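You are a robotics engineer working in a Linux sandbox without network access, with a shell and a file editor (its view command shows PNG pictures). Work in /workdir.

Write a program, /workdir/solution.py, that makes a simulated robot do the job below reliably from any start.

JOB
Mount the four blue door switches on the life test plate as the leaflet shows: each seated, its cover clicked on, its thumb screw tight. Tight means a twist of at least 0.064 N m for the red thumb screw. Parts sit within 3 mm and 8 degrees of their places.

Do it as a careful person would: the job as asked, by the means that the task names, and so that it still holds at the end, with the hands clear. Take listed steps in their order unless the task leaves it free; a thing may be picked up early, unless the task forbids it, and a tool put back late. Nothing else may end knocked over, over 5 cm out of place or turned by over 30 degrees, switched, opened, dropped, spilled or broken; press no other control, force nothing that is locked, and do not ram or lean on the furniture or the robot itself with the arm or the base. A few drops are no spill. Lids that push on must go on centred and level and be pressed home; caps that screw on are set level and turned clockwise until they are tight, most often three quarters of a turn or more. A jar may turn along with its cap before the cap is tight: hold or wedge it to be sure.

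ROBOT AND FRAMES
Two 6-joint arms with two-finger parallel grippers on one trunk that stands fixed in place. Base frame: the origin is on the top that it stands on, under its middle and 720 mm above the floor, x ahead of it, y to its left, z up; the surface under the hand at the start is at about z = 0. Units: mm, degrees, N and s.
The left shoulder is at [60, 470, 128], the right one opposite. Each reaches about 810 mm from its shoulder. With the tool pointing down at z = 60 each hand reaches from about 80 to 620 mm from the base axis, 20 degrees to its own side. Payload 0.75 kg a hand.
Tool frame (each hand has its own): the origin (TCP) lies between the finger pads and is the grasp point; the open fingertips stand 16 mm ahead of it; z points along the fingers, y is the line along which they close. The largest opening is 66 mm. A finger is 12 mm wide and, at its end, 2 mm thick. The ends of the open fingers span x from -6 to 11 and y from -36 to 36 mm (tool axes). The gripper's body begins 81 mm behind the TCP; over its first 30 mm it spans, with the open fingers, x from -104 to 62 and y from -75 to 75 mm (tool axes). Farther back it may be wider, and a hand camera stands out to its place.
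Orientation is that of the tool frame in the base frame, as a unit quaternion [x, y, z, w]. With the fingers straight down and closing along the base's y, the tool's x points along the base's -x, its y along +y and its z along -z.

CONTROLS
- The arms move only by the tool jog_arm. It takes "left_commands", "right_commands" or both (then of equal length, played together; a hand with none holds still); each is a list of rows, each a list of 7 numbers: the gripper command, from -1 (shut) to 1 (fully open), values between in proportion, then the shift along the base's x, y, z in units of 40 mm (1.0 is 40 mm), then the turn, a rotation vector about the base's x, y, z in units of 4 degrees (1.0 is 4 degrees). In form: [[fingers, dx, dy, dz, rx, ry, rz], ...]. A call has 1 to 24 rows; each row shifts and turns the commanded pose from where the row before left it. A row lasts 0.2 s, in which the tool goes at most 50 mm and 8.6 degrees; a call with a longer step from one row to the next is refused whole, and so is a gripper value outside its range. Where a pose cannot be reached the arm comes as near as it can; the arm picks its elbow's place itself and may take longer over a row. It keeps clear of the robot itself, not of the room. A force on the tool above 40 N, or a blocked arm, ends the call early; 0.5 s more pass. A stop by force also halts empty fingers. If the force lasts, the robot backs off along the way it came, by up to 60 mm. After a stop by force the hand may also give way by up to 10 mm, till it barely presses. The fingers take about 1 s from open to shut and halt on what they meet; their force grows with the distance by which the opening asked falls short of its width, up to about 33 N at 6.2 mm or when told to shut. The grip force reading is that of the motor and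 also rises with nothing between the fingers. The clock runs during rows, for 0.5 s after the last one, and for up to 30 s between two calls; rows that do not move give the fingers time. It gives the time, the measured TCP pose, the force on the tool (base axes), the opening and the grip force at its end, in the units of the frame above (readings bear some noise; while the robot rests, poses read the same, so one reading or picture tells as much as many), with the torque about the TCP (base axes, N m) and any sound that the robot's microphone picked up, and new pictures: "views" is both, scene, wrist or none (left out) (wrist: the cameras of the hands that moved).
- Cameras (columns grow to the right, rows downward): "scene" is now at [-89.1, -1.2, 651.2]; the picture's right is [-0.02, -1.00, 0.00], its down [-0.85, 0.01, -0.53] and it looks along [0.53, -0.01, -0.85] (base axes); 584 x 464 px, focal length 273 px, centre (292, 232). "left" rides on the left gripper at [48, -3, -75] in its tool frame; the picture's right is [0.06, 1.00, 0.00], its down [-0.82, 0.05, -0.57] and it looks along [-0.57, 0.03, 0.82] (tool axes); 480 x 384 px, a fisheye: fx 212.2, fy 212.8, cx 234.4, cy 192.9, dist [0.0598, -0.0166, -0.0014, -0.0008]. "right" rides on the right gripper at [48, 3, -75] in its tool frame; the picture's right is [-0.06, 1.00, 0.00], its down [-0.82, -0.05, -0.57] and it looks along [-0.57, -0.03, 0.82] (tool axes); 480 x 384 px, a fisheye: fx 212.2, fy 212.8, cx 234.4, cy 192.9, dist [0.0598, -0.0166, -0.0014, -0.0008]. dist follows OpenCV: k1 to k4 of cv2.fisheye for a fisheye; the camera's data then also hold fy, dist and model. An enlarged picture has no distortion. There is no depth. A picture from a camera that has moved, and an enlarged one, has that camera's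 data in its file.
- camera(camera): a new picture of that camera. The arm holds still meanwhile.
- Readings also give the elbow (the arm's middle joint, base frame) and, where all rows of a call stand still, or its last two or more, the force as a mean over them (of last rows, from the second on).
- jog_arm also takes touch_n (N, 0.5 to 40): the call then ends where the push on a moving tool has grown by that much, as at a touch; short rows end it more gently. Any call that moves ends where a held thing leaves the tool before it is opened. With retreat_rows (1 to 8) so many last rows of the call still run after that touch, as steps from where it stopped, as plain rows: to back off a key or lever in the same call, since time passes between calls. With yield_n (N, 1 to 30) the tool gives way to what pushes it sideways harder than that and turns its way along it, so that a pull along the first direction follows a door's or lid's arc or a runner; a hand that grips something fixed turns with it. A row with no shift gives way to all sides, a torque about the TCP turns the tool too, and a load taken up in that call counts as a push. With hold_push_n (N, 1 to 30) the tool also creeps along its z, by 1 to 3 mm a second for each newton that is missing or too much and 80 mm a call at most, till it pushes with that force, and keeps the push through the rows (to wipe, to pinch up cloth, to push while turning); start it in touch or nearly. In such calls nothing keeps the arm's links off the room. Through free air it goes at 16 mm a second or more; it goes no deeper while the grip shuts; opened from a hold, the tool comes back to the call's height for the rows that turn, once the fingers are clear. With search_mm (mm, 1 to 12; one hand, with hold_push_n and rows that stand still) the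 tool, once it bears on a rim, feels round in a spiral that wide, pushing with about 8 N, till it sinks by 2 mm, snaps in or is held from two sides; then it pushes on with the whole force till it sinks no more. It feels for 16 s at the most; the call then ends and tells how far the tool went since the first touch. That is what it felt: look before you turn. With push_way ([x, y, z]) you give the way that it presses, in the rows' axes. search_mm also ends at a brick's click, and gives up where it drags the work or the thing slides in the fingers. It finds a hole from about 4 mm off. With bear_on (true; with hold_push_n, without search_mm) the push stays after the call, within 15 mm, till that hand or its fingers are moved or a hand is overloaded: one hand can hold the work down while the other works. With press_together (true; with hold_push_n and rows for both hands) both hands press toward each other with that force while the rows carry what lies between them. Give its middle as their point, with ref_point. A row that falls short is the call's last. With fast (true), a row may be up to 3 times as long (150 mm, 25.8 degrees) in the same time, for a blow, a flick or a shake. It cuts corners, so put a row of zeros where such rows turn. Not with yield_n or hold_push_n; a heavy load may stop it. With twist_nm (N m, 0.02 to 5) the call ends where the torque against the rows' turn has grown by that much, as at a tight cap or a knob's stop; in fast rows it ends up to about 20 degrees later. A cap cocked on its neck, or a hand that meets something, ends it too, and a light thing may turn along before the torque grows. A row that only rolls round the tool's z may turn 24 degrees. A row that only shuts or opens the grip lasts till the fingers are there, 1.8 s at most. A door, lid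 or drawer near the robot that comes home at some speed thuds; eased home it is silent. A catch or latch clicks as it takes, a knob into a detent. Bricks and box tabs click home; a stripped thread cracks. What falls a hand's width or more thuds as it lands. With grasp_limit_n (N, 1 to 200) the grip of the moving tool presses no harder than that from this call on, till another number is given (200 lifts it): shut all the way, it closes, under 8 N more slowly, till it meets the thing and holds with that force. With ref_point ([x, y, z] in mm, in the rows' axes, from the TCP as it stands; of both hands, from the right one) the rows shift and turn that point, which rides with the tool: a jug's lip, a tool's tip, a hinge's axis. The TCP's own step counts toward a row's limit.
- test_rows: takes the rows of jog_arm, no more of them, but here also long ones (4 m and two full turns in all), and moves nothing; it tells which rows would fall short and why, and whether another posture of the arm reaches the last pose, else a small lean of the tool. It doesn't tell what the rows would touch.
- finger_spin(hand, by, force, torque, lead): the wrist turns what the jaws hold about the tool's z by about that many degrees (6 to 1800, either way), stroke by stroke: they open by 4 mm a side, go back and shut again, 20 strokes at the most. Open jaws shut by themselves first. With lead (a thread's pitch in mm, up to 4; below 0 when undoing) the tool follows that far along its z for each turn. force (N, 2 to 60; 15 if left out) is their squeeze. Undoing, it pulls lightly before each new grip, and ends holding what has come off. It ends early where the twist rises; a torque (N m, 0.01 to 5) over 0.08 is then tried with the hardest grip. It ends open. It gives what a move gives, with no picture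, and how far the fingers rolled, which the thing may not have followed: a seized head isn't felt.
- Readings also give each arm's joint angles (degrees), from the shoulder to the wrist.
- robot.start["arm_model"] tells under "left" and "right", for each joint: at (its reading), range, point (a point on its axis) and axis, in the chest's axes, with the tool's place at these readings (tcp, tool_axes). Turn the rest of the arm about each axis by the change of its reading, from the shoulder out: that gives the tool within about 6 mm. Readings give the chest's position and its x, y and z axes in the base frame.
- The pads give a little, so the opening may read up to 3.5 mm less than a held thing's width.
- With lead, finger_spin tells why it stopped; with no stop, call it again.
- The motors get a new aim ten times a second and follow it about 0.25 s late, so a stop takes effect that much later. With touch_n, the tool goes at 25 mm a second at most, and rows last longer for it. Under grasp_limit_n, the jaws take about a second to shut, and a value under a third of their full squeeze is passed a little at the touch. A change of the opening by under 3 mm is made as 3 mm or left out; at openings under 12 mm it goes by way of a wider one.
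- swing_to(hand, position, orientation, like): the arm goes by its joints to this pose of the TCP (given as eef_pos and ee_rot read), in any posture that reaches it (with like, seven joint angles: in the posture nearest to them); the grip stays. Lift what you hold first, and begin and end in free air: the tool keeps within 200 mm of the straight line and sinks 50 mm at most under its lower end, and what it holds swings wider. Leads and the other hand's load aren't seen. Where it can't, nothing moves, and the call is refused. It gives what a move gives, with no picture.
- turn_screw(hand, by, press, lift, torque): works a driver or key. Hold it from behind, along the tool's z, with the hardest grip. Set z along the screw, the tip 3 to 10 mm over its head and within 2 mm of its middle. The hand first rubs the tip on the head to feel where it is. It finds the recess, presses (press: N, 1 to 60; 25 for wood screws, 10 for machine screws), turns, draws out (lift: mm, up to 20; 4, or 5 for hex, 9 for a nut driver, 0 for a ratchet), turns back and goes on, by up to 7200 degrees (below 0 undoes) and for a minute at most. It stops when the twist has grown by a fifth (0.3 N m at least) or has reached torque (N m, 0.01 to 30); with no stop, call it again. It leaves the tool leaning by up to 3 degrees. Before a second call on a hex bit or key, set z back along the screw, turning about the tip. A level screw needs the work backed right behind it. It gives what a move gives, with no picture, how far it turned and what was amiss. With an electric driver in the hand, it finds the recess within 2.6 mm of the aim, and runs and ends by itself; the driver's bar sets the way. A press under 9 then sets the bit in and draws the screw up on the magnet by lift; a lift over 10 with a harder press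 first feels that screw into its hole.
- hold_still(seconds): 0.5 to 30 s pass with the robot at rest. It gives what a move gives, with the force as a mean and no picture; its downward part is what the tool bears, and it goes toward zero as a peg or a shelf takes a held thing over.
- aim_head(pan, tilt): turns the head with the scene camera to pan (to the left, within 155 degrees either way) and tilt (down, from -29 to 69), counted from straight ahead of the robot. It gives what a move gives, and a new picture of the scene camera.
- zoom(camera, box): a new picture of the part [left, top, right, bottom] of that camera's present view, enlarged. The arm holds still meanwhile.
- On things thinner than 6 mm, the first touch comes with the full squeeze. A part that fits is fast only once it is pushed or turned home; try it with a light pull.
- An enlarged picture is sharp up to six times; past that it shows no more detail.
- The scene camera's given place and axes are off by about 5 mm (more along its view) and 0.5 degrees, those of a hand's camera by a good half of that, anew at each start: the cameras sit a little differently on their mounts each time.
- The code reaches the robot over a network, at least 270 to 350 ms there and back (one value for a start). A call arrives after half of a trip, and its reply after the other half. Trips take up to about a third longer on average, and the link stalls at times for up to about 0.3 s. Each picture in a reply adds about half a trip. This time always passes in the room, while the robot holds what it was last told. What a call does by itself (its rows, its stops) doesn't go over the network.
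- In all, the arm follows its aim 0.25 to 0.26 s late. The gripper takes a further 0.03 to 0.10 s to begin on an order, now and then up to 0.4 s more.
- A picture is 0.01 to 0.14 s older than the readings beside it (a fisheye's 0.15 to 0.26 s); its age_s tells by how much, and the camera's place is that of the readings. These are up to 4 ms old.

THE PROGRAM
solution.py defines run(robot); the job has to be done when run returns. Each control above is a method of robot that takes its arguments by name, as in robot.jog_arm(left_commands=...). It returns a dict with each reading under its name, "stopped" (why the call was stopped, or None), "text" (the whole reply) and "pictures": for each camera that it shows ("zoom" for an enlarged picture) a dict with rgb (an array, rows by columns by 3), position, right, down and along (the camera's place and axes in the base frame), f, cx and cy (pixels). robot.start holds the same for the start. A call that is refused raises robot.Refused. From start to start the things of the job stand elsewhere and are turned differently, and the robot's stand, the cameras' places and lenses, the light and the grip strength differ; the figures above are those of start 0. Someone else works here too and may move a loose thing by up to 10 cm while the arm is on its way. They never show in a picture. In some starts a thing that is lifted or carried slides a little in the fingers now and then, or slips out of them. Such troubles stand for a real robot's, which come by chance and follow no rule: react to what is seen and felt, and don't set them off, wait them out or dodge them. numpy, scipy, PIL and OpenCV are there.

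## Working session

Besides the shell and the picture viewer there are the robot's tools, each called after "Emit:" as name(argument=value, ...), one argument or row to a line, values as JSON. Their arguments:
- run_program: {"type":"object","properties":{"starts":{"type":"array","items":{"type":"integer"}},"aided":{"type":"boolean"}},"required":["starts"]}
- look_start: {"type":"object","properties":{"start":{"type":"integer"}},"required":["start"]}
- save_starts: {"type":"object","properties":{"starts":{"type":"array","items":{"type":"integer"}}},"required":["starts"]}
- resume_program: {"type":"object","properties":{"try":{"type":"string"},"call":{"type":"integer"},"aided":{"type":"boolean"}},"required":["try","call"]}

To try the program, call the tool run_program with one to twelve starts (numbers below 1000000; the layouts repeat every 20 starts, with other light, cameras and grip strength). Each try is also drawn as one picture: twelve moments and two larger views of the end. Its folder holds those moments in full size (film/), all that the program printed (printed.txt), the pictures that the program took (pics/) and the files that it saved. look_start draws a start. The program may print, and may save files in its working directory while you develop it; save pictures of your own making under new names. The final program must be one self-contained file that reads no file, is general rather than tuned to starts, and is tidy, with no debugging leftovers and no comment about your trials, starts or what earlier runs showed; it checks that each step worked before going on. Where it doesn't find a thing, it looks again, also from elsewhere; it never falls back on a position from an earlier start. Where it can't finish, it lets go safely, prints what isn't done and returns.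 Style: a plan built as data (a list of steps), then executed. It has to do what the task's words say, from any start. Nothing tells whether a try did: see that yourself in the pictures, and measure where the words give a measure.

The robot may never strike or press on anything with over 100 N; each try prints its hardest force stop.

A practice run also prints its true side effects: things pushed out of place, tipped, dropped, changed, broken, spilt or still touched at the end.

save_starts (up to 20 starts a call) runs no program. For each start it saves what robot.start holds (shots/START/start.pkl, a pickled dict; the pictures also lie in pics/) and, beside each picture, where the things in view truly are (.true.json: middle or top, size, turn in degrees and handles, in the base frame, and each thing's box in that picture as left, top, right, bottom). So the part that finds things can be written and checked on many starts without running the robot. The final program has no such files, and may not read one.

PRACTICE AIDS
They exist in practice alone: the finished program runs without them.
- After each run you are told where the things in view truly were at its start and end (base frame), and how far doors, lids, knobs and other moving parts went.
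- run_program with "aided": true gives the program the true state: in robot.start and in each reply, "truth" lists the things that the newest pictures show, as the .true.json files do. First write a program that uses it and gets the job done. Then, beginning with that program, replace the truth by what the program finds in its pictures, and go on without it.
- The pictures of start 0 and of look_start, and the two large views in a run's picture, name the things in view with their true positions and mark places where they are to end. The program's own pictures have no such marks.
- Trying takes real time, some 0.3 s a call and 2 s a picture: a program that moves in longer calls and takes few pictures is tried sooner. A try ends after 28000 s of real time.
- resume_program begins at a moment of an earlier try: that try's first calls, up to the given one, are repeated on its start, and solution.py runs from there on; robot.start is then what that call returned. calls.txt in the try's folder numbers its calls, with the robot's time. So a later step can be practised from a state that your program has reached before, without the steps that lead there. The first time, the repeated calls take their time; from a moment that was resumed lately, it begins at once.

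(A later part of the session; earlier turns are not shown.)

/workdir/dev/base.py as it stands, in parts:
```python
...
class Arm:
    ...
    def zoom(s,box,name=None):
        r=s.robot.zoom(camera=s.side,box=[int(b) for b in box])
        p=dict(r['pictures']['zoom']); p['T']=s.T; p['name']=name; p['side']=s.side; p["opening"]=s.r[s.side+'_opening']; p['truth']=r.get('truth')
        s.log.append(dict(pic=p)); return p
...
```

Emit:
run_program(
  starts=[48,49],
)

```text
start 48: the program ran to its end; ended at 1220 s after 624 calls; force stops 0; side effects: none; picture: runs/035_start48/film.png
truly, at the start (base frame, mm): blue door switch middle [360.0, 134.0, 10.0], turned -160.0 degrees; blue door switch middle [220.0, 217.0, 14.0], turned 169.0 degrees; blue door switch middle [192.0, 342.0, 8.0], turned -154.0 degrees; blue door switch middle [441.0, 310.0, 8.0], turned -90.0 degrees; grey switch cover middle [155.0, 65.0, 8.0], turned 56.0 degrees; red thumb screw middle [257.0, 164.0, 10.0], turned -130.0 degrees; grey switch cover middle [364.0, -132.0, 8.0], turned -150.0 degrees; red thumb screw middle [302.0, 369.0, 10.0], turned -107.0 degrees; grey switch cover middle [448.0, 172.0, 8.0], turned -147.0 degrees; red thumb screw middle [166.0, 0.0, 10.0], turned -139.0 degrees; grey switch cover middle [210.0, -71.0, 8.0], turned 116.0 degrees; red thumb screw middle [402.0, -70.0, 10.0], turned 165.0 degrees; switch carrier middle [343.0, 250.0, 8.0], turned -90.0 degrees; boot tip middle [376.0, -125.0, 18.0], slid to 0.0 (shut 0.0, open 4.0); switch plunger middle [234.0, 215.0, 34.0], slid to 0.0 (shut 0.0, open 8.0); boot tip middle [216.0, -83.0, 18.0], slid to 0.0 (shut 0.0, open 4.0)
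truly, at the end (base frame, mm): blue door switch middle [314.0, 24.0, 28.0], turned -1.0 degrees; blue door switch middle [314.0, -28.0, 28.0], turned -1.0 degrees; blue door switch middle [314.0, 128.0, 28.0], turned 0.0 degrees; blue door switch middle [314.0, 76.0, 28.0], turned -2.0 degrees; grey switch cover middle [314.0, 76.0, 45.0], turned -2.0 degrees; red thumb screw middle [328.0, 128.0, 53.0], turned 62.0 degrees; grey switch cover middle [314.0, -29.0, 45.0], turned -2.0 degrees; red thumb screw middle [327.0, 24.0, 53.0], turned 24.0 degrees; grey switch cover middle [314.0, 128.0, 45.0], turned 0.0 degrees; red thumb screw middle [328.0, 76.0, 53.0], turned 60.0 degrees; grey switch cover middle [314.0, 24.0, 45.0], turned -1.0 degrees; red thumb screw middle [328.0, -28.0, 53.0], turned -52.0 degrees; brown switch housing middle [290.0, -568.0, 18.0], turned -78.0 degrees; steel switch plate middle [314.0, -305.0, 21.0], turned -180.0 degrees; black rubber boot middle [388.0, -570.0, 11.0], turned -90.0 degrees; small kit board middle [338.0, -305.0, 11.0], turned -90.0 degrees
truly, parts that move: boot tip slides from 0 (shut) to 4 (open) mm: 0 at the start, 0 to 0 on the way, 0 at the end; switch plunger slides from 0 (shut) to 8 (open) mm: 0 at the start, 0 to 7.8 on the way, 0 at the end
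tighten the screw at RL: the part slipped out of the left hand
All four switches are mounted.

start 49: the program ran to its end; ended at 1408 s after 714 calls; force stops 0; side effects: none; picture: runs/035_start49/film.png
truly, at the start (base frame, mm): blue door switch middle [192.0, 131.0, 8.0], turned 147.0 degrees; blue door switch middle [157.0, 301.0, 14.0], turned 27.0 degrees; blue door switch middle [444.0, 179.0, 8.0], turned 107.0 degrees; blue door switch middle [79.0, 122.0, 8.0], turned -32.0 degrees; grey switch cover middle [191.0, -42.0, 8.0], turned -28.0 degrees; red thumb screw middle [350.0, -82.0, 10.0], turned -32.0 degrees; grey switch cover middle [347.0, -178.0, 8.0], turned 156.0 degrees; red thumb screw middle [399.0, 181.0, 10.0], turned 68.0 degrees; grey switch cover middle [284.0, -178.0, 8.0], turned -93.0 degrees; red thumb screw middle [257.0, 32.0, 10.0], turned 165.0 degrees; grey switch cover middle [149.0, -224.0, 8.0], turned 50.0 degrees; red thumb screw middle [206.0, 41.0, 10.0], turned -167.0 degrees; switch carrier middle [343.0, 250.0, 8.0], turned -90.0 degrees; boot tip middle [284.0, -165.0, 18.0], slid to 0.0 (shut 0.0, open 4.0); boot tip middle [360.0, -183.0, 18.0], slid to 0.0 (shut 0.0, open 4.0); switch plunger middle [195.0, 130.0, 32.0], slid to 0.0 (shut 0.0, open 8.0)
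truly, at the end (base frame, mm): blue door switch middle [314.0, 128.0, 28.0], turned 0.0 degrees; blue door switch middle [314.0, 24.0, 28.0], turned 0.0 degrees; blue door switch middle [314.0, -28.0, 28.0], turned 0.0 degrees; grey switch cover middle [314.0, 76.0, 45.0], turned 0.0 degrees; red thumb screw middle [327.0, 76.0, 53.0], turned -13.0 degrees; grey switch cover middle [314.0, 24.0, 45.0], turned 0.0 degrees; red thumb screw middle [327.0, 24.0, 53.0], turned 75.0 degrees; grey switch cover middle [314.0, 128.0, 45.0], turned 0.0 degrees; red thumb screw middle [328.0, 128.0, 53.0], turned 141.0 degrees; grey switch cover middle [314.0, -28.0, 45.0], turned 0.0 degrees; red thumb screw middle [327.0, -28.0, 53.0], turned 43.0 degrees; brown switch housing middle [290.0, -568.0, 18.0], turned -78.0 degrees; black rubber boot middle [388.0, -570.0, 11.0], turned -90.0 degrees; steel switch plate middle [314.0, -305.0, 21.0], turned -180.0 degrees; red tape gun middle [162.0, 662.0, 29.0], turned 6.0 degrees; small kit board middle [338.0, -305.0, 11.0], turned -90.0 degrees
truly, parts that move: boot tip slides from 0 (shut) to 4 (open) mm: 0 at the start, 0 to 0 on the way, 0 at the end; switch plunger slides from 0 (shut) to 8 (open) mm: 0 at the start, 0 to 2.5 on the way, 0 at the end
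tighten the screw at RL: the part slipped out of the left hand
All four switches are mounted.
```

```bash
cd /workdir; ls runs/035_start48 | head; cat runs/035_start48/printed.txt; wc -l runs/035_start48/calls.txt; sed -n '470,624p' runs/035_start48/calls.txt | cut -c1-200
```

```text
calls.txt
film
film.png
pics
printed.txt
solution.py
tighten the screw at RL: the part slipped out of the left hand
All four switches are mounted.
624 runs/035_start48/calls.txt
470 905.7 s swing_to
471 906.0 s camera
472 906.5 s zoom
473 907.0 s zoom
474 907.6 s zoom
475 908.1 s zoom
476 908.6 s zoom
477 909.1 s zoom
478 918.5 s jog_arm
479 919.6 s swing_to
480 919.9 s zoom
481 922.6 s jog_arm
482 924.5 s jog_arm
483 925.9 s jog_arm
484 927.1 s jog_arm
485 928.4 s jog_arm
486 929.7 s jog_arm
487 930.9 s jog_arm
488 932.4 s jog_arm
489 934.4 s jog_arm
490 934.8 s zoom
491 941.1 s jog_arm
492 943.5 s jog_arm
493 944.5 s swing_to
494 944.8 s zoom
495 947.1 s jog_arm
496 948.8 s jog_arm
497 950.5 s jog_arm
498 951.5 s swing_to
499 952.7 s jog_arm
500 955.1 s jog_arm
501 955.4 s zoom
502 961.0 s jog_arm
503 962.0 s swing_to
504 962.4 s zoom
505 964.4 s jog_arm
506 966.4 s jog_arm
507 967.7 s jog_arm
508 968.7 s swing_to
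509 969.9 s jog_arm
510 973.8 s jog_arm
511 975.0 s jog_arm
512 978.9 s jog_arm
513 980.1 s jog_arm
514 981.2 s swing_to
515 982.4 s jog_arm
516 986.2 s jog_arm
517 987.5 s jog_arm
518 991.3 s jog_arm
519 992.5 s jog_arm
520 993.9 s jog_arm
521 994.9 s swing_to
522 996.3 s jog_arm
523 1000.2 s jog_arm
524 1001.4 s jog_arm
525 1005.2 s jog_arm
526 1006.5 s jog_arm
527 1007.6 s swing_to
528 1008.9 s jog_arm
529 1014.5 s jog_arm
530 1019.7 s jog_arm
531 1021.0 s jog_arm
532 1024.8 s jog_arm
533 1026.1 s jog_arm
534 1027.2 s swing_to
535 1028.8 s jog_arm
536 1035.1 s jog_arm
537 1036.1 s swing_to
538 1037.3 s jog_arm
539 1039.8 s jog_arm
540 1041.0 s jog_arm
541 1042.2 s jog_arm
542 1043.3 s swing_to
543 1044.5 s jog_arm
544 1045.9 s jog_arm
545 1046.9 s swing_to
546 1048.2 s jog_arm
547 1049.3 s jog_arm
548 1051.5 s jog_arm
549 1063.1 s jog_arm
550 1064.3 s jog_arm
551 1065.4 s swing_to
552 1065.7 s zoom
553 1071.8 s jog_arm
554 1072.8 s swing_to
555 1073.1 s zoom
556 1080.0 s jog_arm
557 1081.8 s jog_arm
558 1083.3 s jog_arm
559 1084.8 s jog_arm
560 1086.0 s jog_arm
561 1088.1 s jog_arm
562 1088.4 s zoom
563 1094.9 s jog_arm
564 1096.9 s jog_arm
565 1098.0 s swing_to
566 1098.3 s zoom
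567 1100.7 s jog_arm
568 1102.0 s jog_arm
569 1103.6 s jog_arm
570 1105.1 s jog_arm
571 1106.1 s swing_to
572 1107.4 s jog_arm
573 1109.6 s jog_arm
574 1110.0 s zoom
575 1116.8 s jog_arm
576 1121.4 s jog_arm
577 1122.5 s swing_to
578 1122.8 s zoom
579 1124.8 s jog_arm
580 1126.7 s jog_arm
581 1128.0 s jog_arm
582 1129.1 s swing_to
583 1130.3 s jog_arm
584 1134.2 s jog_arm
585 1135.5 s jog_arm
586 1139.3 s jog_arm
587 1140.6 s jog_arm
588 1141.6 s swing_to
589 1142.9 s jog_arm
590 1146.7 s jog_arm
591 1148.0 s jog_arm
592 1151.8 s jog_arm
593 1153.0 s jog_arm
594 1154.1 s swing_to
595 1155.5 s jog_arm
596 1159.4 s jog_arm
597 1160.7 s jog_arm
598 1164.5 s jog_arm
599 1165.9 s jog_arm
600 1167.2 s jog_arm
601 1168.2 s swing_to
602 1169.5 s jog_arm
603 1175.1 s jog_arm
604 1180.3 s jog_arm
605 1181.6 s jog_arm
606 1185.4 s jog_arm
607 1186.7 s jog_arm
608 1187.7 s swing_to
609 1189.0 s jog_arm
610 1195.2 s jog_arm
611 1196.2 s swing_to
612 1197.5 s jog_arm
613 1200.0 s jog_arm
614 1201.3 s jog_arm
615 1202.3 s swing_to
616 1203.6 s jog_arm
617 1205.0 s jog_arm
618 1206.0 s swing_to
619 1207.2 s jog_arm
620 1208.2 s jog_arm
621 1210.5 s jog_arm
622 1216.3 s jog_arm
623 1218.4 s jog_arm
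624 1219.4 s swing_to
```

View /workdir/runs/035_start49/film.png

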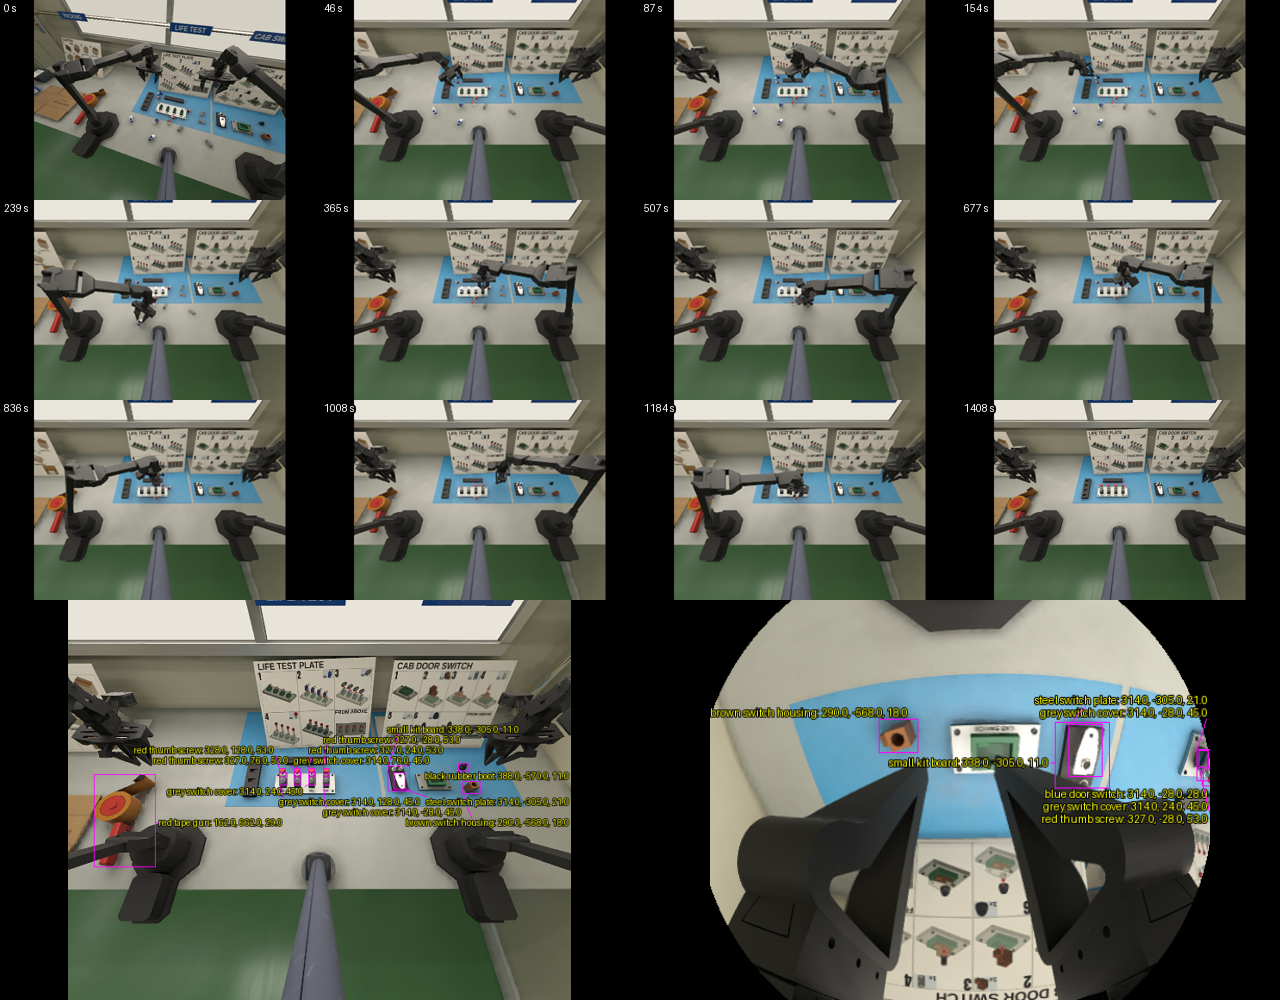

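```bash
cd /workdir; awk '{printf "%s:%s:%s ", $1,$2,substr($4,1,2)} NR%12==0{print ""}' runs/035_start48/calls.txt | sed -n '27,42p'; ls runs/035_start48/pics | tail -40 | tr '\n' ' '
```

```text
313:583.9:zo 314:586.2:jo 315:587.9:jo 316:589.5:jo 317:590.6:sw 318:591.8:jo 319:594.1:jo 320:594.4:zo 321:600.9:jo 322:601.9:sw 323:607.9:jo 324:610.0:jo 
325:611.0:sw 326:611.4:zo 327:613.5:jo 328:615.3:jo 329:616.4:sw 330:617.8:jo 331:621.7:jo 332:623.0:jo 333:626.8:jo 334:628.0:jo 335:629.3:jo 336:630.5:jo 
337:631.8:jo 338:633.0:jo 339:634.3:jo 340:635.3:sw 341:636.6:jo 342:640.4:jo 343:641.7:jo 344:645.5:jo 345:646.8:jo 346:648.0:jo 347:649.3:jo 348:650.6:jo 
349:651.7:sw 350:653.0:jo 351:656.8:jo 352:658.0:jo 353:661.9:jo 354:663.3:jo 355:664.5:jo 356:665.6:sw 357:666.8:jo 358:672.4:jo 359:677.7:jo 360:678.9:jo 
361:682.8:jo 362:684.1:jo 363:685.1:sw 364:686.5:jo 365:692.2:jo 366:694.6:jo 367:695.7:sw 368:696.9:jo 369:699.8:jo 370:701.0:jo 371:702.2:jo 372:703.3:sw 
373:704.7:jo 374:706.0:jo 375:707.0:sw 376:708.2:jo 377:709.3:jo 378:711.6:jo 379:719.3:jo 380:721.8:jo 381:722.8:sw 382:726.3:jo 383:727.4:sw 384:727.7:zo 
385:730.0:jo 386:731.9:jo 387:733.3:jo 388:734.5:jo 389:736.0:jo 390:738.1:jo 391:738.4:zo 392:744.7:jo 393:747.5:jo 394:748.6:sw 395:748.9:zo 396:751.2:jo 
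397:752.8:jo 398:754.3:jo 399:755.3:sw 400:756.8:jo 401:759.1:jo 402:759.5:zo 403:766.1:jo 404:770.8:jo 405:771.8:sw 406:772.1:zo 407:774.1:jo 408:776.0:jo 
409:777.0:sw 410:778.3:jo 411:782.1:jo 412:783.3:jo 413:787.2:jo 414:788.4:jo 415:789.5:sw 416:790.9:jo 417:794.8:jo 418:796.0:jo 419:799.8:jo 420:801.1:jo 
421:802.1:sw 422:803.4:jo 423:807.2:jo 424:808.5:jo 425:812.3:jo 426:813.5:jo 427:814.8:jo 428:816.0:jo 429:817.2:jo 430:818.3:sw 431:819.7:jo 432:825.4:jo 
433:830.8:jo 434:832.0:jo 435:835.8:jo 436:837.2:jo 437:838.3:sw 438:839.5:jo 439:845.2:jo 440:853.0:jo 441:854.0:sw 442:855.3:jo 443:857.5:jo 444:858.6:sw 
445:864.5:jo 446:866.5:jo 447:867.6:sw 448:872.2:jo 449:873.3:sw 450:873.6:zo 451:875.7:jo 452:877.6:jo 453:878.6:sw 454:879.9:jo 455:881.3:jo 456:882.4:sw 
457:883.6:jo 458:884.8:jo 459:886.0:jo 460:887.3:jo 461:888.3:sw 462:889.6:jo 463:891.0:jo 464:892.0:sw 465:893.3:jo 466:894.3:jo 467:896.6:jo 468:902.4:jo 
469:904.6:jo 470:905.7:sw 471:906.0:ca 472:906.5:zo 473:907.0:zo 474:907.6:zo 475:908.1:zo 476:908.6:zo 477:909.1:zo 478:918.5:jo 479:919.6:sw 480:919.9:zo 
481:922.6:jo 482:924.5:jo 483:925.9:jo 484:927.1:jo 485:928.4:jo 486:929.7:jo 487:930.9:jo 488:932.4:jo 489:934.4:jo 490:934.8:zo 491:941.1:jo 492:943.5:jo 
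493:944.5:sw 494:944.8:zo 495:947.1:jo 496:948.8:jo 497:950.5:jo 498:951.5:sw 499:952.7:jo 500:955.1:jo 501:955.4:zo 502:961.0:jo 503:962.0:sw 504:962.4:zo 
451_zoom.json 451_zoom.png 497_zoom.json 497_zoom.png 519_scene.json 519_scene.png 520_zoom.json 520_zoom.png 521_zoom.json 521_zoom.png 522_zoom.json 522_zoom.png 523_zoom.json 523_zoom.png 524_zoom.json 524_zoom.png 525_zoom.json 525_zoom.png 528_zoom.json 528_zoom.png 538_zoom.json 538_zoom.png 542_zoom.json 542_zoom.png 550_zoom.json 550_zoom.png 553_zoom.json 553_zoom.png 603_zoom.json 603_zoom.png 606_zoom.json 606_zoom.png 613_zoom.json 613_zoom.png 617_zoom.json 617_zoom.png 625_zoom.json 625_zoom.png 630_zoom.json 630_zoom.png 
```

```bash
cd /workdir; cp solution.py safe_solution.py; cat > solution.py <<'EOF'
def run(robot):
    print(robot.start["text"] if "text" in robot.start else robot.start.keys())
    r = robot.camera(camera="left")
    r = robot.zoom(camera="scene", box=[200,170,380,310])
EOF
```

```text
(no output)
```

Emit:
resume_program(
  try="035_start48",
  call=440,
)

```text
start 48: the program ran to its end; ended at 854 s after 2 calls; force stops 0; side effects: life screw is still touched; picture: runs/036_start48/film.png
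truly, at the start (base frame, mm): blue door switch middle [360.0, 134.0, 10.0], turned -160.0 degrees; blue door switch middle [220.0, 217.0, 14.0], turned 169.0 degrees; blue door switch middle [192.0, 342.0, 8.0], turned -154.0 degrees; blue door switch middle [441.0, 310.0, 8.0], turned -90.0 degrees; grey switch cover middle [155.0, 65.0, 8.0], turned 56.0 degrees; red thumb screw middle [257.0, 164.0, 10.0], turned -130.0 degrees; grey switch cover middle [364.0, -132.0, 8.0], turned -150.0 degrees; red thumb screw middle [302.0, 369.0, 10.0], turned -107.0 degrees; grey switch cover middle [448.0, 172.0, 8.0], turned -147.0 degrees; red thumb screw middle [166.0, 0.0, 10.0], turned -139.0 degrees; grey switch cover middle [210.0, -71.0, 8.0], turned 116.0 degrees; red thumb screw middle [402.0, -70.0, 10.0], turned 165.0 degrees; switch carrier middle [343.0, 250.0, 8.0], turned -90.0 degrees; boot tip middle [376.0, -125.0, 18.0], slid to 0.0 (shut 0.0, open 4.0); switch plunger middle [234.0, 215.0, 34.0], slid to 0.0 (shut 0.0, open 8.0); boot tip middle [216.0, -83.0, 18.0], slid to 0.0 (shut 0.0, open 4.0)
truly, at the end (base frame, mm): blue door switch middle [314.0, 24.0, 28.0], turned -1.0 degrees; blue door switch middle [314.0, -28.0, 28.0], turned -1.0 degrees; blue door switch middle [314.0, 128.0, 28.0], turned 0.0 degrees; blue door switch middle [314.0, 76.0, 28.0], turned -1.0 degrees; grey switch cover middle [314.0, 76.0, 45.0], turned -1.0 degrees; red thumb screw middle [257.0, 164.0, 10.0], turned -130.0 degrees; grey switch cover middle [314.0, -29.0, 45.0], turned -2.0 degrees; red thumb screw middle [327.0, 24.0, 53.0], turned 24.0 degrees; grey switch cover middle [314.0, 128.0, 45.0], turned 0.0 degrees; red thumb screw middle [166.0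, 0.0, 10.0], turned -139.0 degrees; grey switch cover middle [314.0, 24.0, 45.0], turned -1.0 degrees; red thumb screw middle [328.0, -28.0, 53.0], turned -52.0 degrees; boot tip middle [300.0, 24.0, 55.0], slid to 0.0 (shut 0.0, open 4.0); boot tip middle [300.0, -28.0, 55.0], slid to 0.0 (shut 0.0, open 4.0); boot tip middle [300.0, 76.0, 55.0], slid to 0.0 (shut 0.0, open 4.0); screw holder middle [418.0, 50.0, 8.0], turned -90.0 degrees
truly, parts that move: boot tip slides from 0 (shut) to 4 (open) mm: 0 at the start, 0 to 0 on the way, 0 at the end; switch plunger slides from 0 (shut) to 8 (open) mm: 0 at the start, 0 to 7.8 on the way, 0 at the end
clock: 853.0
left_eef_pos: [345.1, 29.2, 81.3]
left_ee_rot: [0.97, -0.241, 0.004, 0.012]
left_contact_force: [1.7, -1.8, 1.1]
left_moment: [0.03, 0.0, -0.03]
left_opening: 0.0
left_grasp_force: 21.7
left_joint angles: [56.9, 36.3, 0.0, 64.0, 0.7, 78.4, -151.2]
left_elbow: [183.1, 280.9, 334.9]
right_eef_pos: [249.9, -471.0, 220.0]
right_ee_rot: [0.002, 1.0, -0.002, 0.0]
right_contact_force: [0.3, 1.3, 0.1]
right_moment: [-0.01, -0.01, -0.02]
right_opening: 30.4
right_grasp_force: 0.0
right_joint angles: [0.0, -32.3, 0.0, 121.1, -0.2, 91.3, 0.1]
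right_elbow: [-50.0, -470.0, 412.9]
left joints allow a turn about the tool's z of: [20.0, -320.0]
chest position: [-0.0, 0.1, 127.7]
chest axes: [[1.0, 0.0, 0.0], [0.0, 1.0, 0.0], [0.0, 0.0, 1.0]]
head pan, tilt: [-0.1, 62.0]
stopped in row 21 (left hand): the held thing left the tool; the commanded pose is now the measured one
```

Emit:
resume_program(
  try="035_start48",
  call=439,
)

```text
start 48: the program ran to its end; ended at 846 s after 2 calls; force stops 0; side effects: life screw is still touched; picture: runs/037_start48/film.png
truly, at the start (base frame, mm): blue door switch middle [360.0, 134.0, 10.0], turned -160.0 degrees; blue door switch middle [220.0, 217.0, 14.0], turned 169.0 degrees; blue door switch middle [192.0, 342.0, 8.0], turned -154.0 degrees; blue door switch middle [441.0, 310.0, 8.0], turned -90.0 degrees; grey switch cover middle [155.0, 65.0, 8.0], turned 56.0 degrees; red thumb screw middle [257.0, 164.0, 10.0], turned -130.0 degrees; grey switch cover middle [364.0, -132.0, 8.0], turned -150.0 degrees; red thumb screw middle [302.0, 369.0, 10.0], turned -107.0 degrees; grey switch cover middle [448.0, 172.0, 8.0], turned -147.0 degrees; red thumb screw middle [166.0, 0.0, 10.0], turned -139.0 degrees; grey switch cover middle [210.0, -71.0, 8.0], turned 116.0 degrees; red thumb screw middle [402.0, -70.0, 10.0], turned 165.0 degrees; switch carrier middle [343.0, 250.0, 8.0], turned -90.0 degrees; boot tip middle [376.0, -125.0, 18.0], slid to 0.0 (shut 0.0, open 4.0); switch plunger middle [234.0, 215.0, 34.0], slid to 0.0 (shut 0.0, open 8.0); boot tip middle [216.0, -83.0, 18.0], slid to 0.0 (shut 0.0, open 4.0)
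truly, at the end (base frame, mm): blue door switch middle [314.0, 24.0, 28.0], turned -1.0 degrees; blue door switch middle [314.0, -28.0, 28.0], turned -1.0 degrees; blue door switch middle [314.0, 128.0, 28.0], turned 0.0 degrees; blue door switch middle [314.0, 76.0, 28.0], turned -1.0 degrees; grey switch cover middle [314.0, 76.0, 45.0], turned -1.0 degrees; red thumb screw middle [257.0, 164.0, 10.0], turned -130.0 degrees; grey switch cover middle [314.0, -29.0, 45.0], turned -2.0 degrees; red thumb screw middle [327.0, 24.0, 53.0], turned 25.0 degrees; grey switch cover middle [314.0, 128.0, 45.0], turned 0.0 degrees; red thumb screw middle [166.0, 0.0, 10.0], turned -139.0 degrees; grey switch cover middle [314.0, 24.0, 45.0], turned -1.0 degrees; red thumb screw middle [328.0, -28.0, 53.0], turned -52.0 degrees; boot tip middle [300.0, 24.0, 55.0], slid to 0.0 (shut 0.0, open 4.0); boot tip middle [300.0, 76.0, 55.0], slid to 0.0 (shut 0.0, open 4.0); boot tip middle [300.0, -28.0, 55.0], slid to 0.0 (shut 0.0, open 4.0); boot tip middle [300.0, 128.0, 55.0], slid to 0.0 (shut 0.0, open 4.0)
truly, parts that move: boot tip slides from 0 (shut) to 4 (open) mm: 0 at the start, 0 to 0 on the way, 0 at the end; switch plunger slides from 0 (shut) to 8 (open) mm: 0 at the start, 0 to 7.8 on the way, 0 at the end
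clock: 845.2
left_eef_pos: [331.3, 32.7, 79.1]
left_ee_rot: [0.529, 0.848, -0.005, -0.017]
left_contact_force: [1.5, -2.4, 0.6]
left_moment: [-0.12, 0.1, 0.13]
left_opening: 18.5
left_grasp_force: 28.2
left_joint angles: [57.7, 36.2, 0.0, 64.6, 1.4, 80.7, -6.5]
left_elbow: [181.1, 279.9, 334.9]
right_eef_pos: [249.9, -471.0, 220.0]
right_ee_rot: [0.002, 1.0, -0.002, 0.0]
right_contact_force: [0.3, 1.3, 0.1]
right_moment: [-0.01, -0.01, -0.02]
right_opening: 30.4
right_grasp_force: 0.0
right_joint angles: [0.0, -32.3, 0.0, 121.1, -0.2, 91.3, 0.1]
right_elbow: [-50.0, -470.0, 412.9]
left joints allow a turn about the tool's z of: [160.0, -180.0]
chest position: [-0.0, 0.1, 127.7]
chest axes: [[1.0, 0.0, 0.0], [0.0, 1.0, 0.0], [0.0, 0.0, 1.0]]
head pan, tilt: [-0.1, 62.0]
```

```bash
cd /workdir; grep -n "TWIST\b" snap/src_before_034/h_job.py | head -3; grep -h "roll .* -> " runs/033_*/dev.txt | awk '{ for(i=1;i<=NF;i++) if($i=="M") print $(i+1)}' | sort -g | uniq -c | tr '\n' ' '; echo; for s in 31 32 33; do echo "=== $s"; grep -E "=====|TROUBLE|FORCED|survey|choose|seek|inspect|said" runs/034_start$s/dev.txt | cut -c1-230 | tail -42; done
```

```text
15:TWIST = 0.1         # N m at which a screw counts as tight
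333:                arm.roll(STROKE, 22 if self.turned[station] < THREAD - 600 and not tight else 7, twist_nm=TWIST)
      2 -0.1       5 -0.08       3 -0.07      14 -0.06      16 -0.05      24 -0.04      33 -0.03      29 -0.02      38 -0.01      24 0.0      11 0.01      19 0.02      17 0.03      18 0.04      16 0.05      18 0.06       8 0.07       3 0.08       2 0.09 
=== 31
 426  896.7 ===== 11 click on the cover at FL cpu 205
 426  896.7   choose 1 None 1.9s
 431  910.9   inspect co(534,-272,11|85) q0.92 (0.11 0.17 0.12 0.12 0.14 0.49 0.96 0.28 0.16 0.18 0.35) moved [28.4 -7.2  0.0] [-176.3   23.5    7.1] 2.0s low -0.5
 431  910.9   choose 1 None 2.3s
 431  910.9 TROUBLE click on the cover at FL : no cover is within reach
 436  925.8 ===== 11 click on the cover at FL cpu 213
 443  925.8 survey 17.3s missing [0, 1, 0] sc(113,108,9|89) sc(388,181,9|88) sc(315,390,9|90) sc(242,22,9|90) fixtures 9
 447  954.0   seek co(507,-309,49|141) q0.36 (0.00 0.00 0.25 0.36 0.00 0.00 0.09 0.07 0.56 0.49 0.43 0.31 0.52 0.45 0.28 0.24 0.32 0.41 0.56 0.08 0.42 0.00) moved [-7.5 19.0  5.4]  5.4s low 37.0
 448  954.0   seek co(505,-316,29|71) q0.74 (0.12 0.29 0.00 0.00 0.39 0.06 0.30 0.30 0.79 0.23 0.70 0.56 0.32 0.49 0.44 0.51 0.26 0.71 0.48 0.49 0.80 0.18) moved [ -4.1 -21.1  -4.5]  7.6s low 2.8
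 448  954.0   choose 1 None 0.8s
 451  976.4   inspect co(507,-305,31|103) q0.67 (0.20 0.28 0.00 0.00 0.38 0.41 0.29 0.35 0.27 0.00 0.00 0.73 0.18 0.76 0.42 0.00 0.00 0.39 0.00 0.11 0.29 0.33 0.73 0.38) moved [ 1.7 10.6  1.7] [63.1 17.0 11.7] 7.9s low 20.3
 451  976.4   choose 1 r co(507,-305) p1 o66 t21 q[ 26  20 102 -19  41  46]->S(410,-100) t35 c40.3 1.0s
 455  994.5   inspect co(509,-323,21|52) q0.45 (0.39 0.37 0.00 0.23 0.30 0.00 0.00 0.00 0.00 0.21 0.35 0.32 0.24 0.58 0.64 0.63 0.30 0.31 0.38 0.34 0.32 0.53 0.51 0.07) moved [  2.2 -17.9  -9.7] [123.1 -58.9  20.7] 9.3s low -0.5
 455  994.5   choose 1 None 1.4s
 455  994.5   choose 1 None 1.1s
 455  994.5 TROUBLE click on the cover at FL : no cover is within reach
 460 1016.1 ===== 11 click on the cover at FL cpu 267
 467 1016.1 survey 22.1s missing [0, 1, 0] sc(113,108,9|89) sc(388,181,9|88) sc(315,390,9|90) sc(242,22,9|90) fixtures 9
 471 1047.8   seek co(505,-317,11|87) q0.61 (0.00 0.00 0.30 0.34 0.65 0.55 0.00 0.00 0.40 0.65 0.32 0.38 0.43 0.51 0.38 0.29 0.45 0.25 0.38 0.64 0.63 0.43) moved [ -7.9   3.8 -28.9]  13.0s low -0.5
 471 1047.8   choose 1 None 2.2s
 474 1069.2   inspect co(508,-315,11|89) q0.51 (0.46 0.22 0.18 0.37 0.47 0.53 0.43 0.55 0.00 0.56 0.44 0.46 0.44 0.27 0.39 0.52 0.22 0.37 0.25 0.39 0.34 0.36 0.53 0.52) moved [ 2.7  2.4 -0.1] [-0.3  2.8  0.8] 12.7s low 0.0
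 474 1069.2   choose 1 None 1.7s
 474 1069.2 TROUBLE click on the cover at FL : no cover is within reach
 480 1097.1 ===== 11 click on the cover at FL cpu 322
 487 1097.1 survey 21.3s missing [0, 1, 0] sc(113,108,9|89) sc(388,181,9|88) sc(242,22,9|90) sc(315,390,9|90) fixtures 9
 491 1127.7   seek co(379,-312,37|154) q0.52 (0.00 0.00 0.00 0.00 0.00 0.00 0.14 0.17 0.19 0.56 0.61 0.32 0.55 0.17 0.43 0.63 0.35 0.55 0.17 0.27 0.58 0.00) moved [-3.4  4.2  3.2]  6.2s low 21.8
 492 1127.7   seek co(379,-314,33|133) q0.62 (0.00 0.00 0.00 0.00 0.00 0.00 0.16 0.17 0.26 0.23 0.25 0.34 0.24 0.35 0.33 0.34 0.68 0.26 0.28 0.29 0.68 0.00) moved [ -5.4 -17.3  -0.7]  10.5s low 14.0
 492 1127.7   choose 1 r co(379,-314) p0 o32 t28 q[  9  15 112  30  64  88]->S(185,75) t39 c94.9 0.7s
 495 1153.7   inspect co(376,-318,24|143) q0.64 (0.54 0.55 0.22 0.08 0.14 0.00 0.00 0.36 0.38 0.39 0.63 0.49 0.44 0.52 0.38 0.42 0.57 0.38 0.33 0.49 0.70 0.41 0.70 0.00) moved [-3.0 -4.5 -8.4] [ -39.7   14.6 -174.5] 12.0s low 6.8
 495 1153.7   choose 1 r co(376,-318) p0 o42 t12 q[ 30  17 106  -6  67 -86]->S(185,75) t48 c140.4 4.2s
 499 1180.5   inspect co(379,-319,33|80) q0.48 (0.29 0.42 0.00 0.00 0.00 0.00 0.00 0.00 0.21 0.29 0.35 0.51 0.46 0.66 0.35 0.42 0.48 0.48 0.40 0.55 0.46 0.51 0.54 0.01) moved [ 3.7 -0.6  8.9] [79.1 94.3  9.5] 11.6s low 9.6
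 499 1180.5   choose 1 r co(379,-319) p0 o35 t38 q[ 46  18 111 -39  70 -93]->S(160,175) t50 c49.5 1.5s
 502 1198.8   inspect co(375,-305,10|89) q0.85 (0.32 0.34 0.00 0.00 0.87 0.12 0.89 0.21 0.29 0.44 0.88) moved [ -4.3  14.4 -22.9] [116.1  -6.6  -9.2] 1.5s low -0.1
 502 1198.8   choose 1 r co(375,-305) p1 o66 t39 q[ 42   5 142 -87  25 -57]->S(160,175) t50 c37.0 0.6s
 505 1204.8   inspect co(365,-302,26|133) q0.34 (0.00 0.00 0.00 0.00 0.00 0.00 0.00 0.00 0.48 0.43 0.53 0.59 0.46 0.19 0.35 0.40 0.21 0.29 0.38 0.63 0.40 0.00) moved [-9.7  2.4 15.5] [ -40.4 -107.2   27.4] 8.9s low 11.7
 505 1204.8 TROUBLE click on the cover at FL : the cover is not where it was
 511 1227.8 ===== 11 click on the cover at FL cpu 404
 518 1227.8 survey 18.8s missing [0, 0, 0] sc(113,108,9|89) sc(388,181,9|88) sc(242,22,9|90) sc(315,390,9|90) co(506,-265,11|97) fixtures 9
 518 1227.8   choose 1 None 1.0s
 521 1257.3   inspect co(534,-271,11|85) q0.91 (0.28 0.18 0.37 0.12 0.15 0.45 0.95 0.49 0.14 0.17 0.35) moved [28.1 -6.8  0.1] [-176.1   22.9    1.9] 1.1s low -0.5
 521 1257.3   choose 1 None 1.1s
 521 1257.3 TROUBLE click on the cover at FL : no cover is within reach
=== 32
 478 1138.4   inspect co(420,196,9|150) q0.50 (0.39 0.38 0.38 0.29 0.14 0.20 0.12 0.21 0.58 0.39 0.40) moved [10.4 -3.3  0.4] [-172.0   -1.5   45.0] 2.2s low -0.5
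 478 1138.4   choose 1 l co(420,196) p0 o39 t2 q[  39   27   91   -5   63 -138]->S(185,-25) t10 c84.9 1.0s
 481 1144.4   inspect co(419,197,12|144) q0.79 (0.79 0.79 0.56) moved [-0.7  0.5  2.9] [-1.7  6.1 -1.0] 0.4s low 0.1
 481 1144.4   choose 1 l co(419,197) p0 o39 t5 q[  37   29   87    1   68 -144]->S(185,-25) t11 c84.9 1.0s
 496 1176.8   choose 2 l co(185,-25) p0 o39 t10 q[71 36 77  9 65 98]->S(185,-25) t10 c83.4 2.3s
 499 1181.7   inspect co(179,-32,9|150) q0.55 (0.55 0.55 0.35 0.32 0.14 0.21 0.17 0.20 0.55 0.30 0.48) moved [-5.8 -7.2  3.8] [ 5.9 -8.7 -2.0] 2.0s low -0.5
 499 1181.7   choose 1 l co(179,-32) p0 o39 t10 q[72 38 73  9 69 98]->S(160,0) t20 c84.4 1.9s
 513 1209.1   choose 2 l co(185,0) p0 o39 t16 q[71 44 64  8 84 40]->S(135,25) t15 c85.0 2.1s
 516 1213.6   inspect co(181,3,9|151) q0.54 (0.54 0.50 0.36 0.30 0.17 0.34 0.16 0.15 0.54 0.24 0.39) moved [-4.0  3.6  3.4] [-5.1 -8.3  0.9] 1.0s low -0.5
 516 1213.6   choose 1 l co(181,3) p0 o39 t16 q[71 42 67  9 84 41]->S(185,-25) t25 c84.8 0.9s
 532 1243.7   choose 2 l co(175,106) p0 o39 t2 q[  72   18  108   -1   56 -133]->S(185,125) t6 c84.0 3.3s
 536 1258.5   inspect co(172,106,6|157) q0.46 (0.46 0.41 0.19 0.28 0.31 0.29 0.26 0.20 0.34 0.33 0.33) moved [-2.8 -0.8  1.9] [ 0.6 -0.4 -3.8] 2.1s low -0.5
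 536 1258.5   choose 1 l co(172,106) p0 o39 t2 q[  73   18  108   -1   57 -135]->S(185,125) t5 c81.0 2.1s
 551 1286.6 TROUBLE click on the cover at FR : the cover does not go into its place
 557 1300.0 ===== 10 click on the cover at FR cpu 426
 564 1300.0 survey 24.4s missing [0, 1, 0] sc(281,175,9|90) sc(430,-96,9|90) sc(458,122,9|89) sc(243,60,9|89) co(187,124,5|160) fixtures 9
 568 1334.2   seek co(184,123,10|149) q0.60 (0.45 0.53 0.25 0.25 0.27 0.17 0.53 0.56 0.36 0.68 0.28 0.49 0.68 0.55 0.46 0.48 0.35 0.43 0.43 0.43 0.66 0.51) moved [19.2 16.6  0.2]  12.9s low -0.5
 569 1334.2   seek co(209,240,23|131) q0.57 (0.09 0.16 0.13 0.11 0.12 0.10 0.16 0.21 0.46 0.34 0.61 0.22 0.14 0.40 0.60 0.42 0.22 0.61 0.46 0.38 0.63 0.09) moved [-19.7 -31.1   3.2]  11.8s low 12.9
 569 1334.2   choose 2 l co(209,240) p1 o59 t23 q[ 59  12 117  -5  74 136]->S(360,325) t24 c36.9 3.1s
 572 1367.9   inspect co(212,245,18|126) q0.58 (0.54 0.55 0.24 0.12 0.27 0.23 0.23 0.23 0.37 0.53 0.34 0.63 0.33 0.35 0.27 0.50 0.34 0.45 0.52 0.34 0.33 0.36 0.64 0.15) moved [ 3.0  5.1 -4.7] [-50.7 -96.8 -87.8] 13.7s low -0.5
 572 1367.9   choose 1 None 0.9s
 572 1367.9   choose 2 l co(187,124) p0 o39 t0 q[  70   15  113   -2   53 -137]->S(185,125) t1 c83.8 2.3s
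 576 1395.9   inspect co(181,124,7|156) q0.48 (0.48 0.48 0.29 0.26 0.25 0.24 0.22 0.27 0.48 0.32 0.31) moved [-5.9 -0.3  1.8] [-1.8 -4.4 -5.0] 2.1s low -0.2
 576 1395.9   choose 1 l co(181,124) p0 o39 t1 q[  71   14  112   -2   54 -140]->S(185,125) t5 c80.9 1.9s
 590 1422.5   choose 2 l co(185,125) p0 o39 t0 q[  70   15  113   -2   53 -139]->S(185,124) t1 c81.0 3.5s
 593 1428.5   inspect co(183,124,7|156) q0.62 (0.62 0.50 0.32 0.19 0.20 0.31 0.18 0.43 0.62 0.42 0.41) moved [-1.3 -0.1  1.3] [-3.2 -3.3  0.1] 2.2s low -0.5
 593 1428.5   choose 1 l co(183,124) p0 o39 t3 q[  72   12  116   -5   48 -135]->S(185,124) t0 c81.0 2.1s
 607 1456.4   choose 2 l co(185,124) p0 o39 t0 q[ 70  14 114  -1  52 -79]->S(185,125) t0 c81.5 1.6s
 610 1460.5   inspect co(183,121,7|156) q0.54 (0.53 0.54 0.28 0.25 0.21 0.16 0.27 0.17 0.53 0.27 0.40) moved [-1.1 -3.2  1.3] [ 3.2 -3.3 -0.7] 1.4s low -0.5
 610 1460.5   choose 1 l co(183,121) p0 o39 t3 q[ 73  16 111  -6  55 -74]->S(185,125) t0 c81.6 0.5s
 624 1485.9   choose 2 l co(185,125) p0 o39 t1 q[ 70  14 114  -2  51 -18]->S(185,125) t0 c81.5 2.7s
 627 1490.9   inspect co(186,120,7|155) q0.59 (0.26 0.59 0.22 0.31 0.17 0.14 0.26 0.16 0.25 0.29 0.34) moved [ 1.6 -4.2  1.6] [ 5.1  1.6 -0.6] 2.1s low -0.5
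 627 1490.9   choose 1 l co(186,120) p0 o39 t4 q[ 71  17 108  -2  59 -19]->S(185,125) t0 c81.5 1.4s
 642 1522.1   choose 2 l co(185,125) p0 o39 t1 q[ 71  15 113  -4  53 133]->S(185,125) t0 c82.0 2.2s
 645 1526.8   inspect co(185,124,7|155) q0.60 (0.60 0.27 0.21 0.21 0.30 0.23 0.18 0.32 0.27 0.60 0.39) moved [ 0.8 -0.6  1.6] [-3.5  4.1 -0.4] 2.2s low -0.5
 645 1526.8   choose 1 l co(185,124) p0 o39 t4 q[ 68  14 114   3  51 126]->S(185,125) t1 c82.0 1.2s
 659 1554.0 TROUBLE click on the cover at FR : the cover does not go into its place
 664 1564.7 ===== 10 click on the cover at FR cpu 534
 671 1564.7 survey 27.5s missing [0, 0, 0] sc(281,175,9|90) sc(430,-96,9|90) sc(458,122,9|89) sc(243,60,9|89) co(313,0,6|161) co(560,-215,11|81) fixtures 9
 671 1564.7   choose 1 None 11.1s
 675 1606.3   inspect co(297,13,50|107) q0.45 (0.29 0.30 0.00 0.00 0.38 0.34 0.37 0.28 0.28 0.32 0.49 0.47 0.30 0.38 0.40 0.31 0.41 0.35 0.31 0.36 0.47 0.48 0.51 0.30) moved [-16.5  14.0  44.1] [ 91.1 -30.1  61.3] 19.9s low 27.5
 675 1606.3 TROUBLE click on the cover at FR : the cover is not where it was
=== 33
 329  644.6   choose 3 r co(87,-185) p0 o39 t9 q[ 75   4 130  15  50  67]->M(257,18) t9 c4.3 0.5s
 334  683.0   inspect co(86,-184,9|0) q0.74 (0.73 0.74 0.69) moved [-0.7  1.2 -0.9] [-0.5  0.2  0.2] 0.5s low 0.2
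 334  683.0   choose 1 r co(86,-184) p0 o39 t10 q[ 75   4 130  15  51  67]->M(257,18) t10 c1.5 0.0s
 375  743.1     said jog_arm ['heard: snap']
 379  747.6 ===== 10 click on the cover at FR cpu 196
 379  747.6   choose 2 r co(522,-209) p0 o39 t4 q[ 31  47  56  -2  80 -76]->M(258,70) t5 c24.8 6.0s
 382  763.2   inspect co(520,-209,7|0) q0.85 (0.85 0.85 0.80) moved [-1.9 -0.4 -1.4] [ 0.1 -1.1  0.2] 0.5s low -1.4
 382  763.2   choose 1 r co(520,-209) p0 o39 t5 q[ 31  46  58  -3  78 -75]->M(258,70) t4 c20.5 0.3s
 396  790.1     said jog_arm ['heard: click']
 398  793.9     said jog_arm ['heard: snap']
 402  798.4 ===== 11 click on the cover at FL cpu 210
 402  798.4   choose 1 l co(329,84) p1 o59 t43 q[ 64  15 124 -93  17 -43]->S(335,350) t0 c48.8 2.6s
 409  819.4   inspect co(340,97,11|89) q0.13 (0.13 0.03 0.04 0.03 0.06 0.07 0.06 0.08 0.01 0.07 0.13 0.08 0.16 0.00 0.03 0.07 0.09 0.02 0.02 0.13 0.10 0.11 0.16 0.07) moved [11.3 13.0 -9.5] [22.5 37.7  9.7] 19.5s low 0.0
 409  819.4 TROUBLE click on the cover at FL : the cover is not where it was
 415  853.0 ===== 11 click on the cover at FL cpu 234
 422  853.0 survey 20.4s missing [0, 0, 0] sc(97,157,9|89) sc(132,115,9|89) sc(436,335,9|90) sc(417,83,9|89) co(102,377,11|79) fixtures 9
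 422  853.0   choose 1 None 0.6s
 426  887.1   inspect co(119,365,18|127) q0.45 (0.13 0.19 0.00 0.11 0.08 0.19 0.21 0.21 0.24 0.28 0.57 0.22 0.21 0.47 0.26 0.32 0.48 0.34 0.46 0.41 0.29 0.24 0.51 0.08) moved [ 17.1 -12.9   7.3] [-15.0 -98.4 134.4] 11.7s low -0.5
 426  887.1   choose 1 None 0.4s
 426  887.1 TROUBLE click on the cover at FL : no cover is within reach
 432  913.0 ===== 11 click on the cover at FL cpu 269
 439  913.0 survey 10.0s missing [0, 0, 0] sc(97,157,9|89) sc(132,115,9|89) sc(436,335,9|90) sc(417,83,9|89) co(102,378,11|79) fixtures 9
 439  913.0   choose 1 None 0.3s
 443  935.8   inspect co(119,365,18|127) q0.47 (0.12 0.21 0.18 0.09 0.06 0.19 0.20 0.20 0.23 0.24 0.58 0.26 0.20 0.46 0.25 0.28 0.47 0.47 0.34 0.30 0.40 0.38 0.53 0.07) moved [ 16.9 -13.3   7.3] [-15.3 -98.5 134.1] 8.7s low -0.5
 443  935.8   choose 1 None 0.4s
 443  935.8 TROUBLE click on the cover at FL : no cover is within reach
 449  958.9 ===== 11 click on the cover at FL cpu 290
 456  958.9 survey 12.6s missing [0, 0, 0] sc(132,115,9|89) sc(97,157,9|89) sc(436,335,9|90) sc(417,83,9|89) co(257,-2,10|90) fixtures 9
 456  958.9   choose 1 None 3.4s
 459  985.3   inspect co(252,-10,10|90) q0.46 (0.41 0.30 0.00 0.08 0.50 0.31 0.49 0.44 0.19 0.24 0.55 0.66 0.43 0.48 0.31 0.38 0.42 0.60 0.33 0.47 0.44 0.46 0.52 0.49) moved [-5.2 -8.4 -0.1] [  0.6   0.1 176.3] 18.8s low -0.1
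 459  985.3   choose 1 None 4.0s
 459  985.3 TROUBLE click on the cover at FL : no cover is within reach
 464 1018.9 ===== 11 click on the cover at FL cpu 331
 471 1018.9 survey 26.3s missing [0, 0, 0] sc(132,115,9|89) sc(97,157,9|89) sc(436,335,9|90) sc(417,83,9|89) co(259,-14,10|90) fixtures 9
 471 1018.9   choose 1 None 3.7s
 474 1057.7   inspect co(258,-32,47|0) q0.68 (0.49 0.34 0.00 0.00 0.48 0.35 0.40 0.32 0.13 0.22 0.61 0.38 0.70 0.41 0.56 0.49 0.48 0.40 0.40 0.41 0.56 0.56 0.74 0.00) moved [ -1.1 -18.0  36.5] [-90.4   1.1   0.5] 20.6s low 37.8
 474 1057.7   choose 1 l co(258,-32) p0 o39 t0 q[69 41 60 -3 77 68]->M(258,122) t0 c0.0 0.2s
 479 1091.6   inspect co(258,-32,46|1) q0.73 (0.67 0.73 0.00) moved [ 0.0 -0.1 -0.5] [-1.0  0.8  0.9] 0.4s low 36.8
 479 1091.6   choose 1 l co(258,-32) p0 o39 t1 q[69 41 62 -2 76 68]->M(258,122) t0 c-3.0 0.2s
 487 1106.4     said jog_arm ['heard: click']
 488 1107.4 FORCED DROP ('cover', 'FL') (0, 0, 28)
 490 1110.4 TROUBLE click on the cover at FL : dropped on purpose
```

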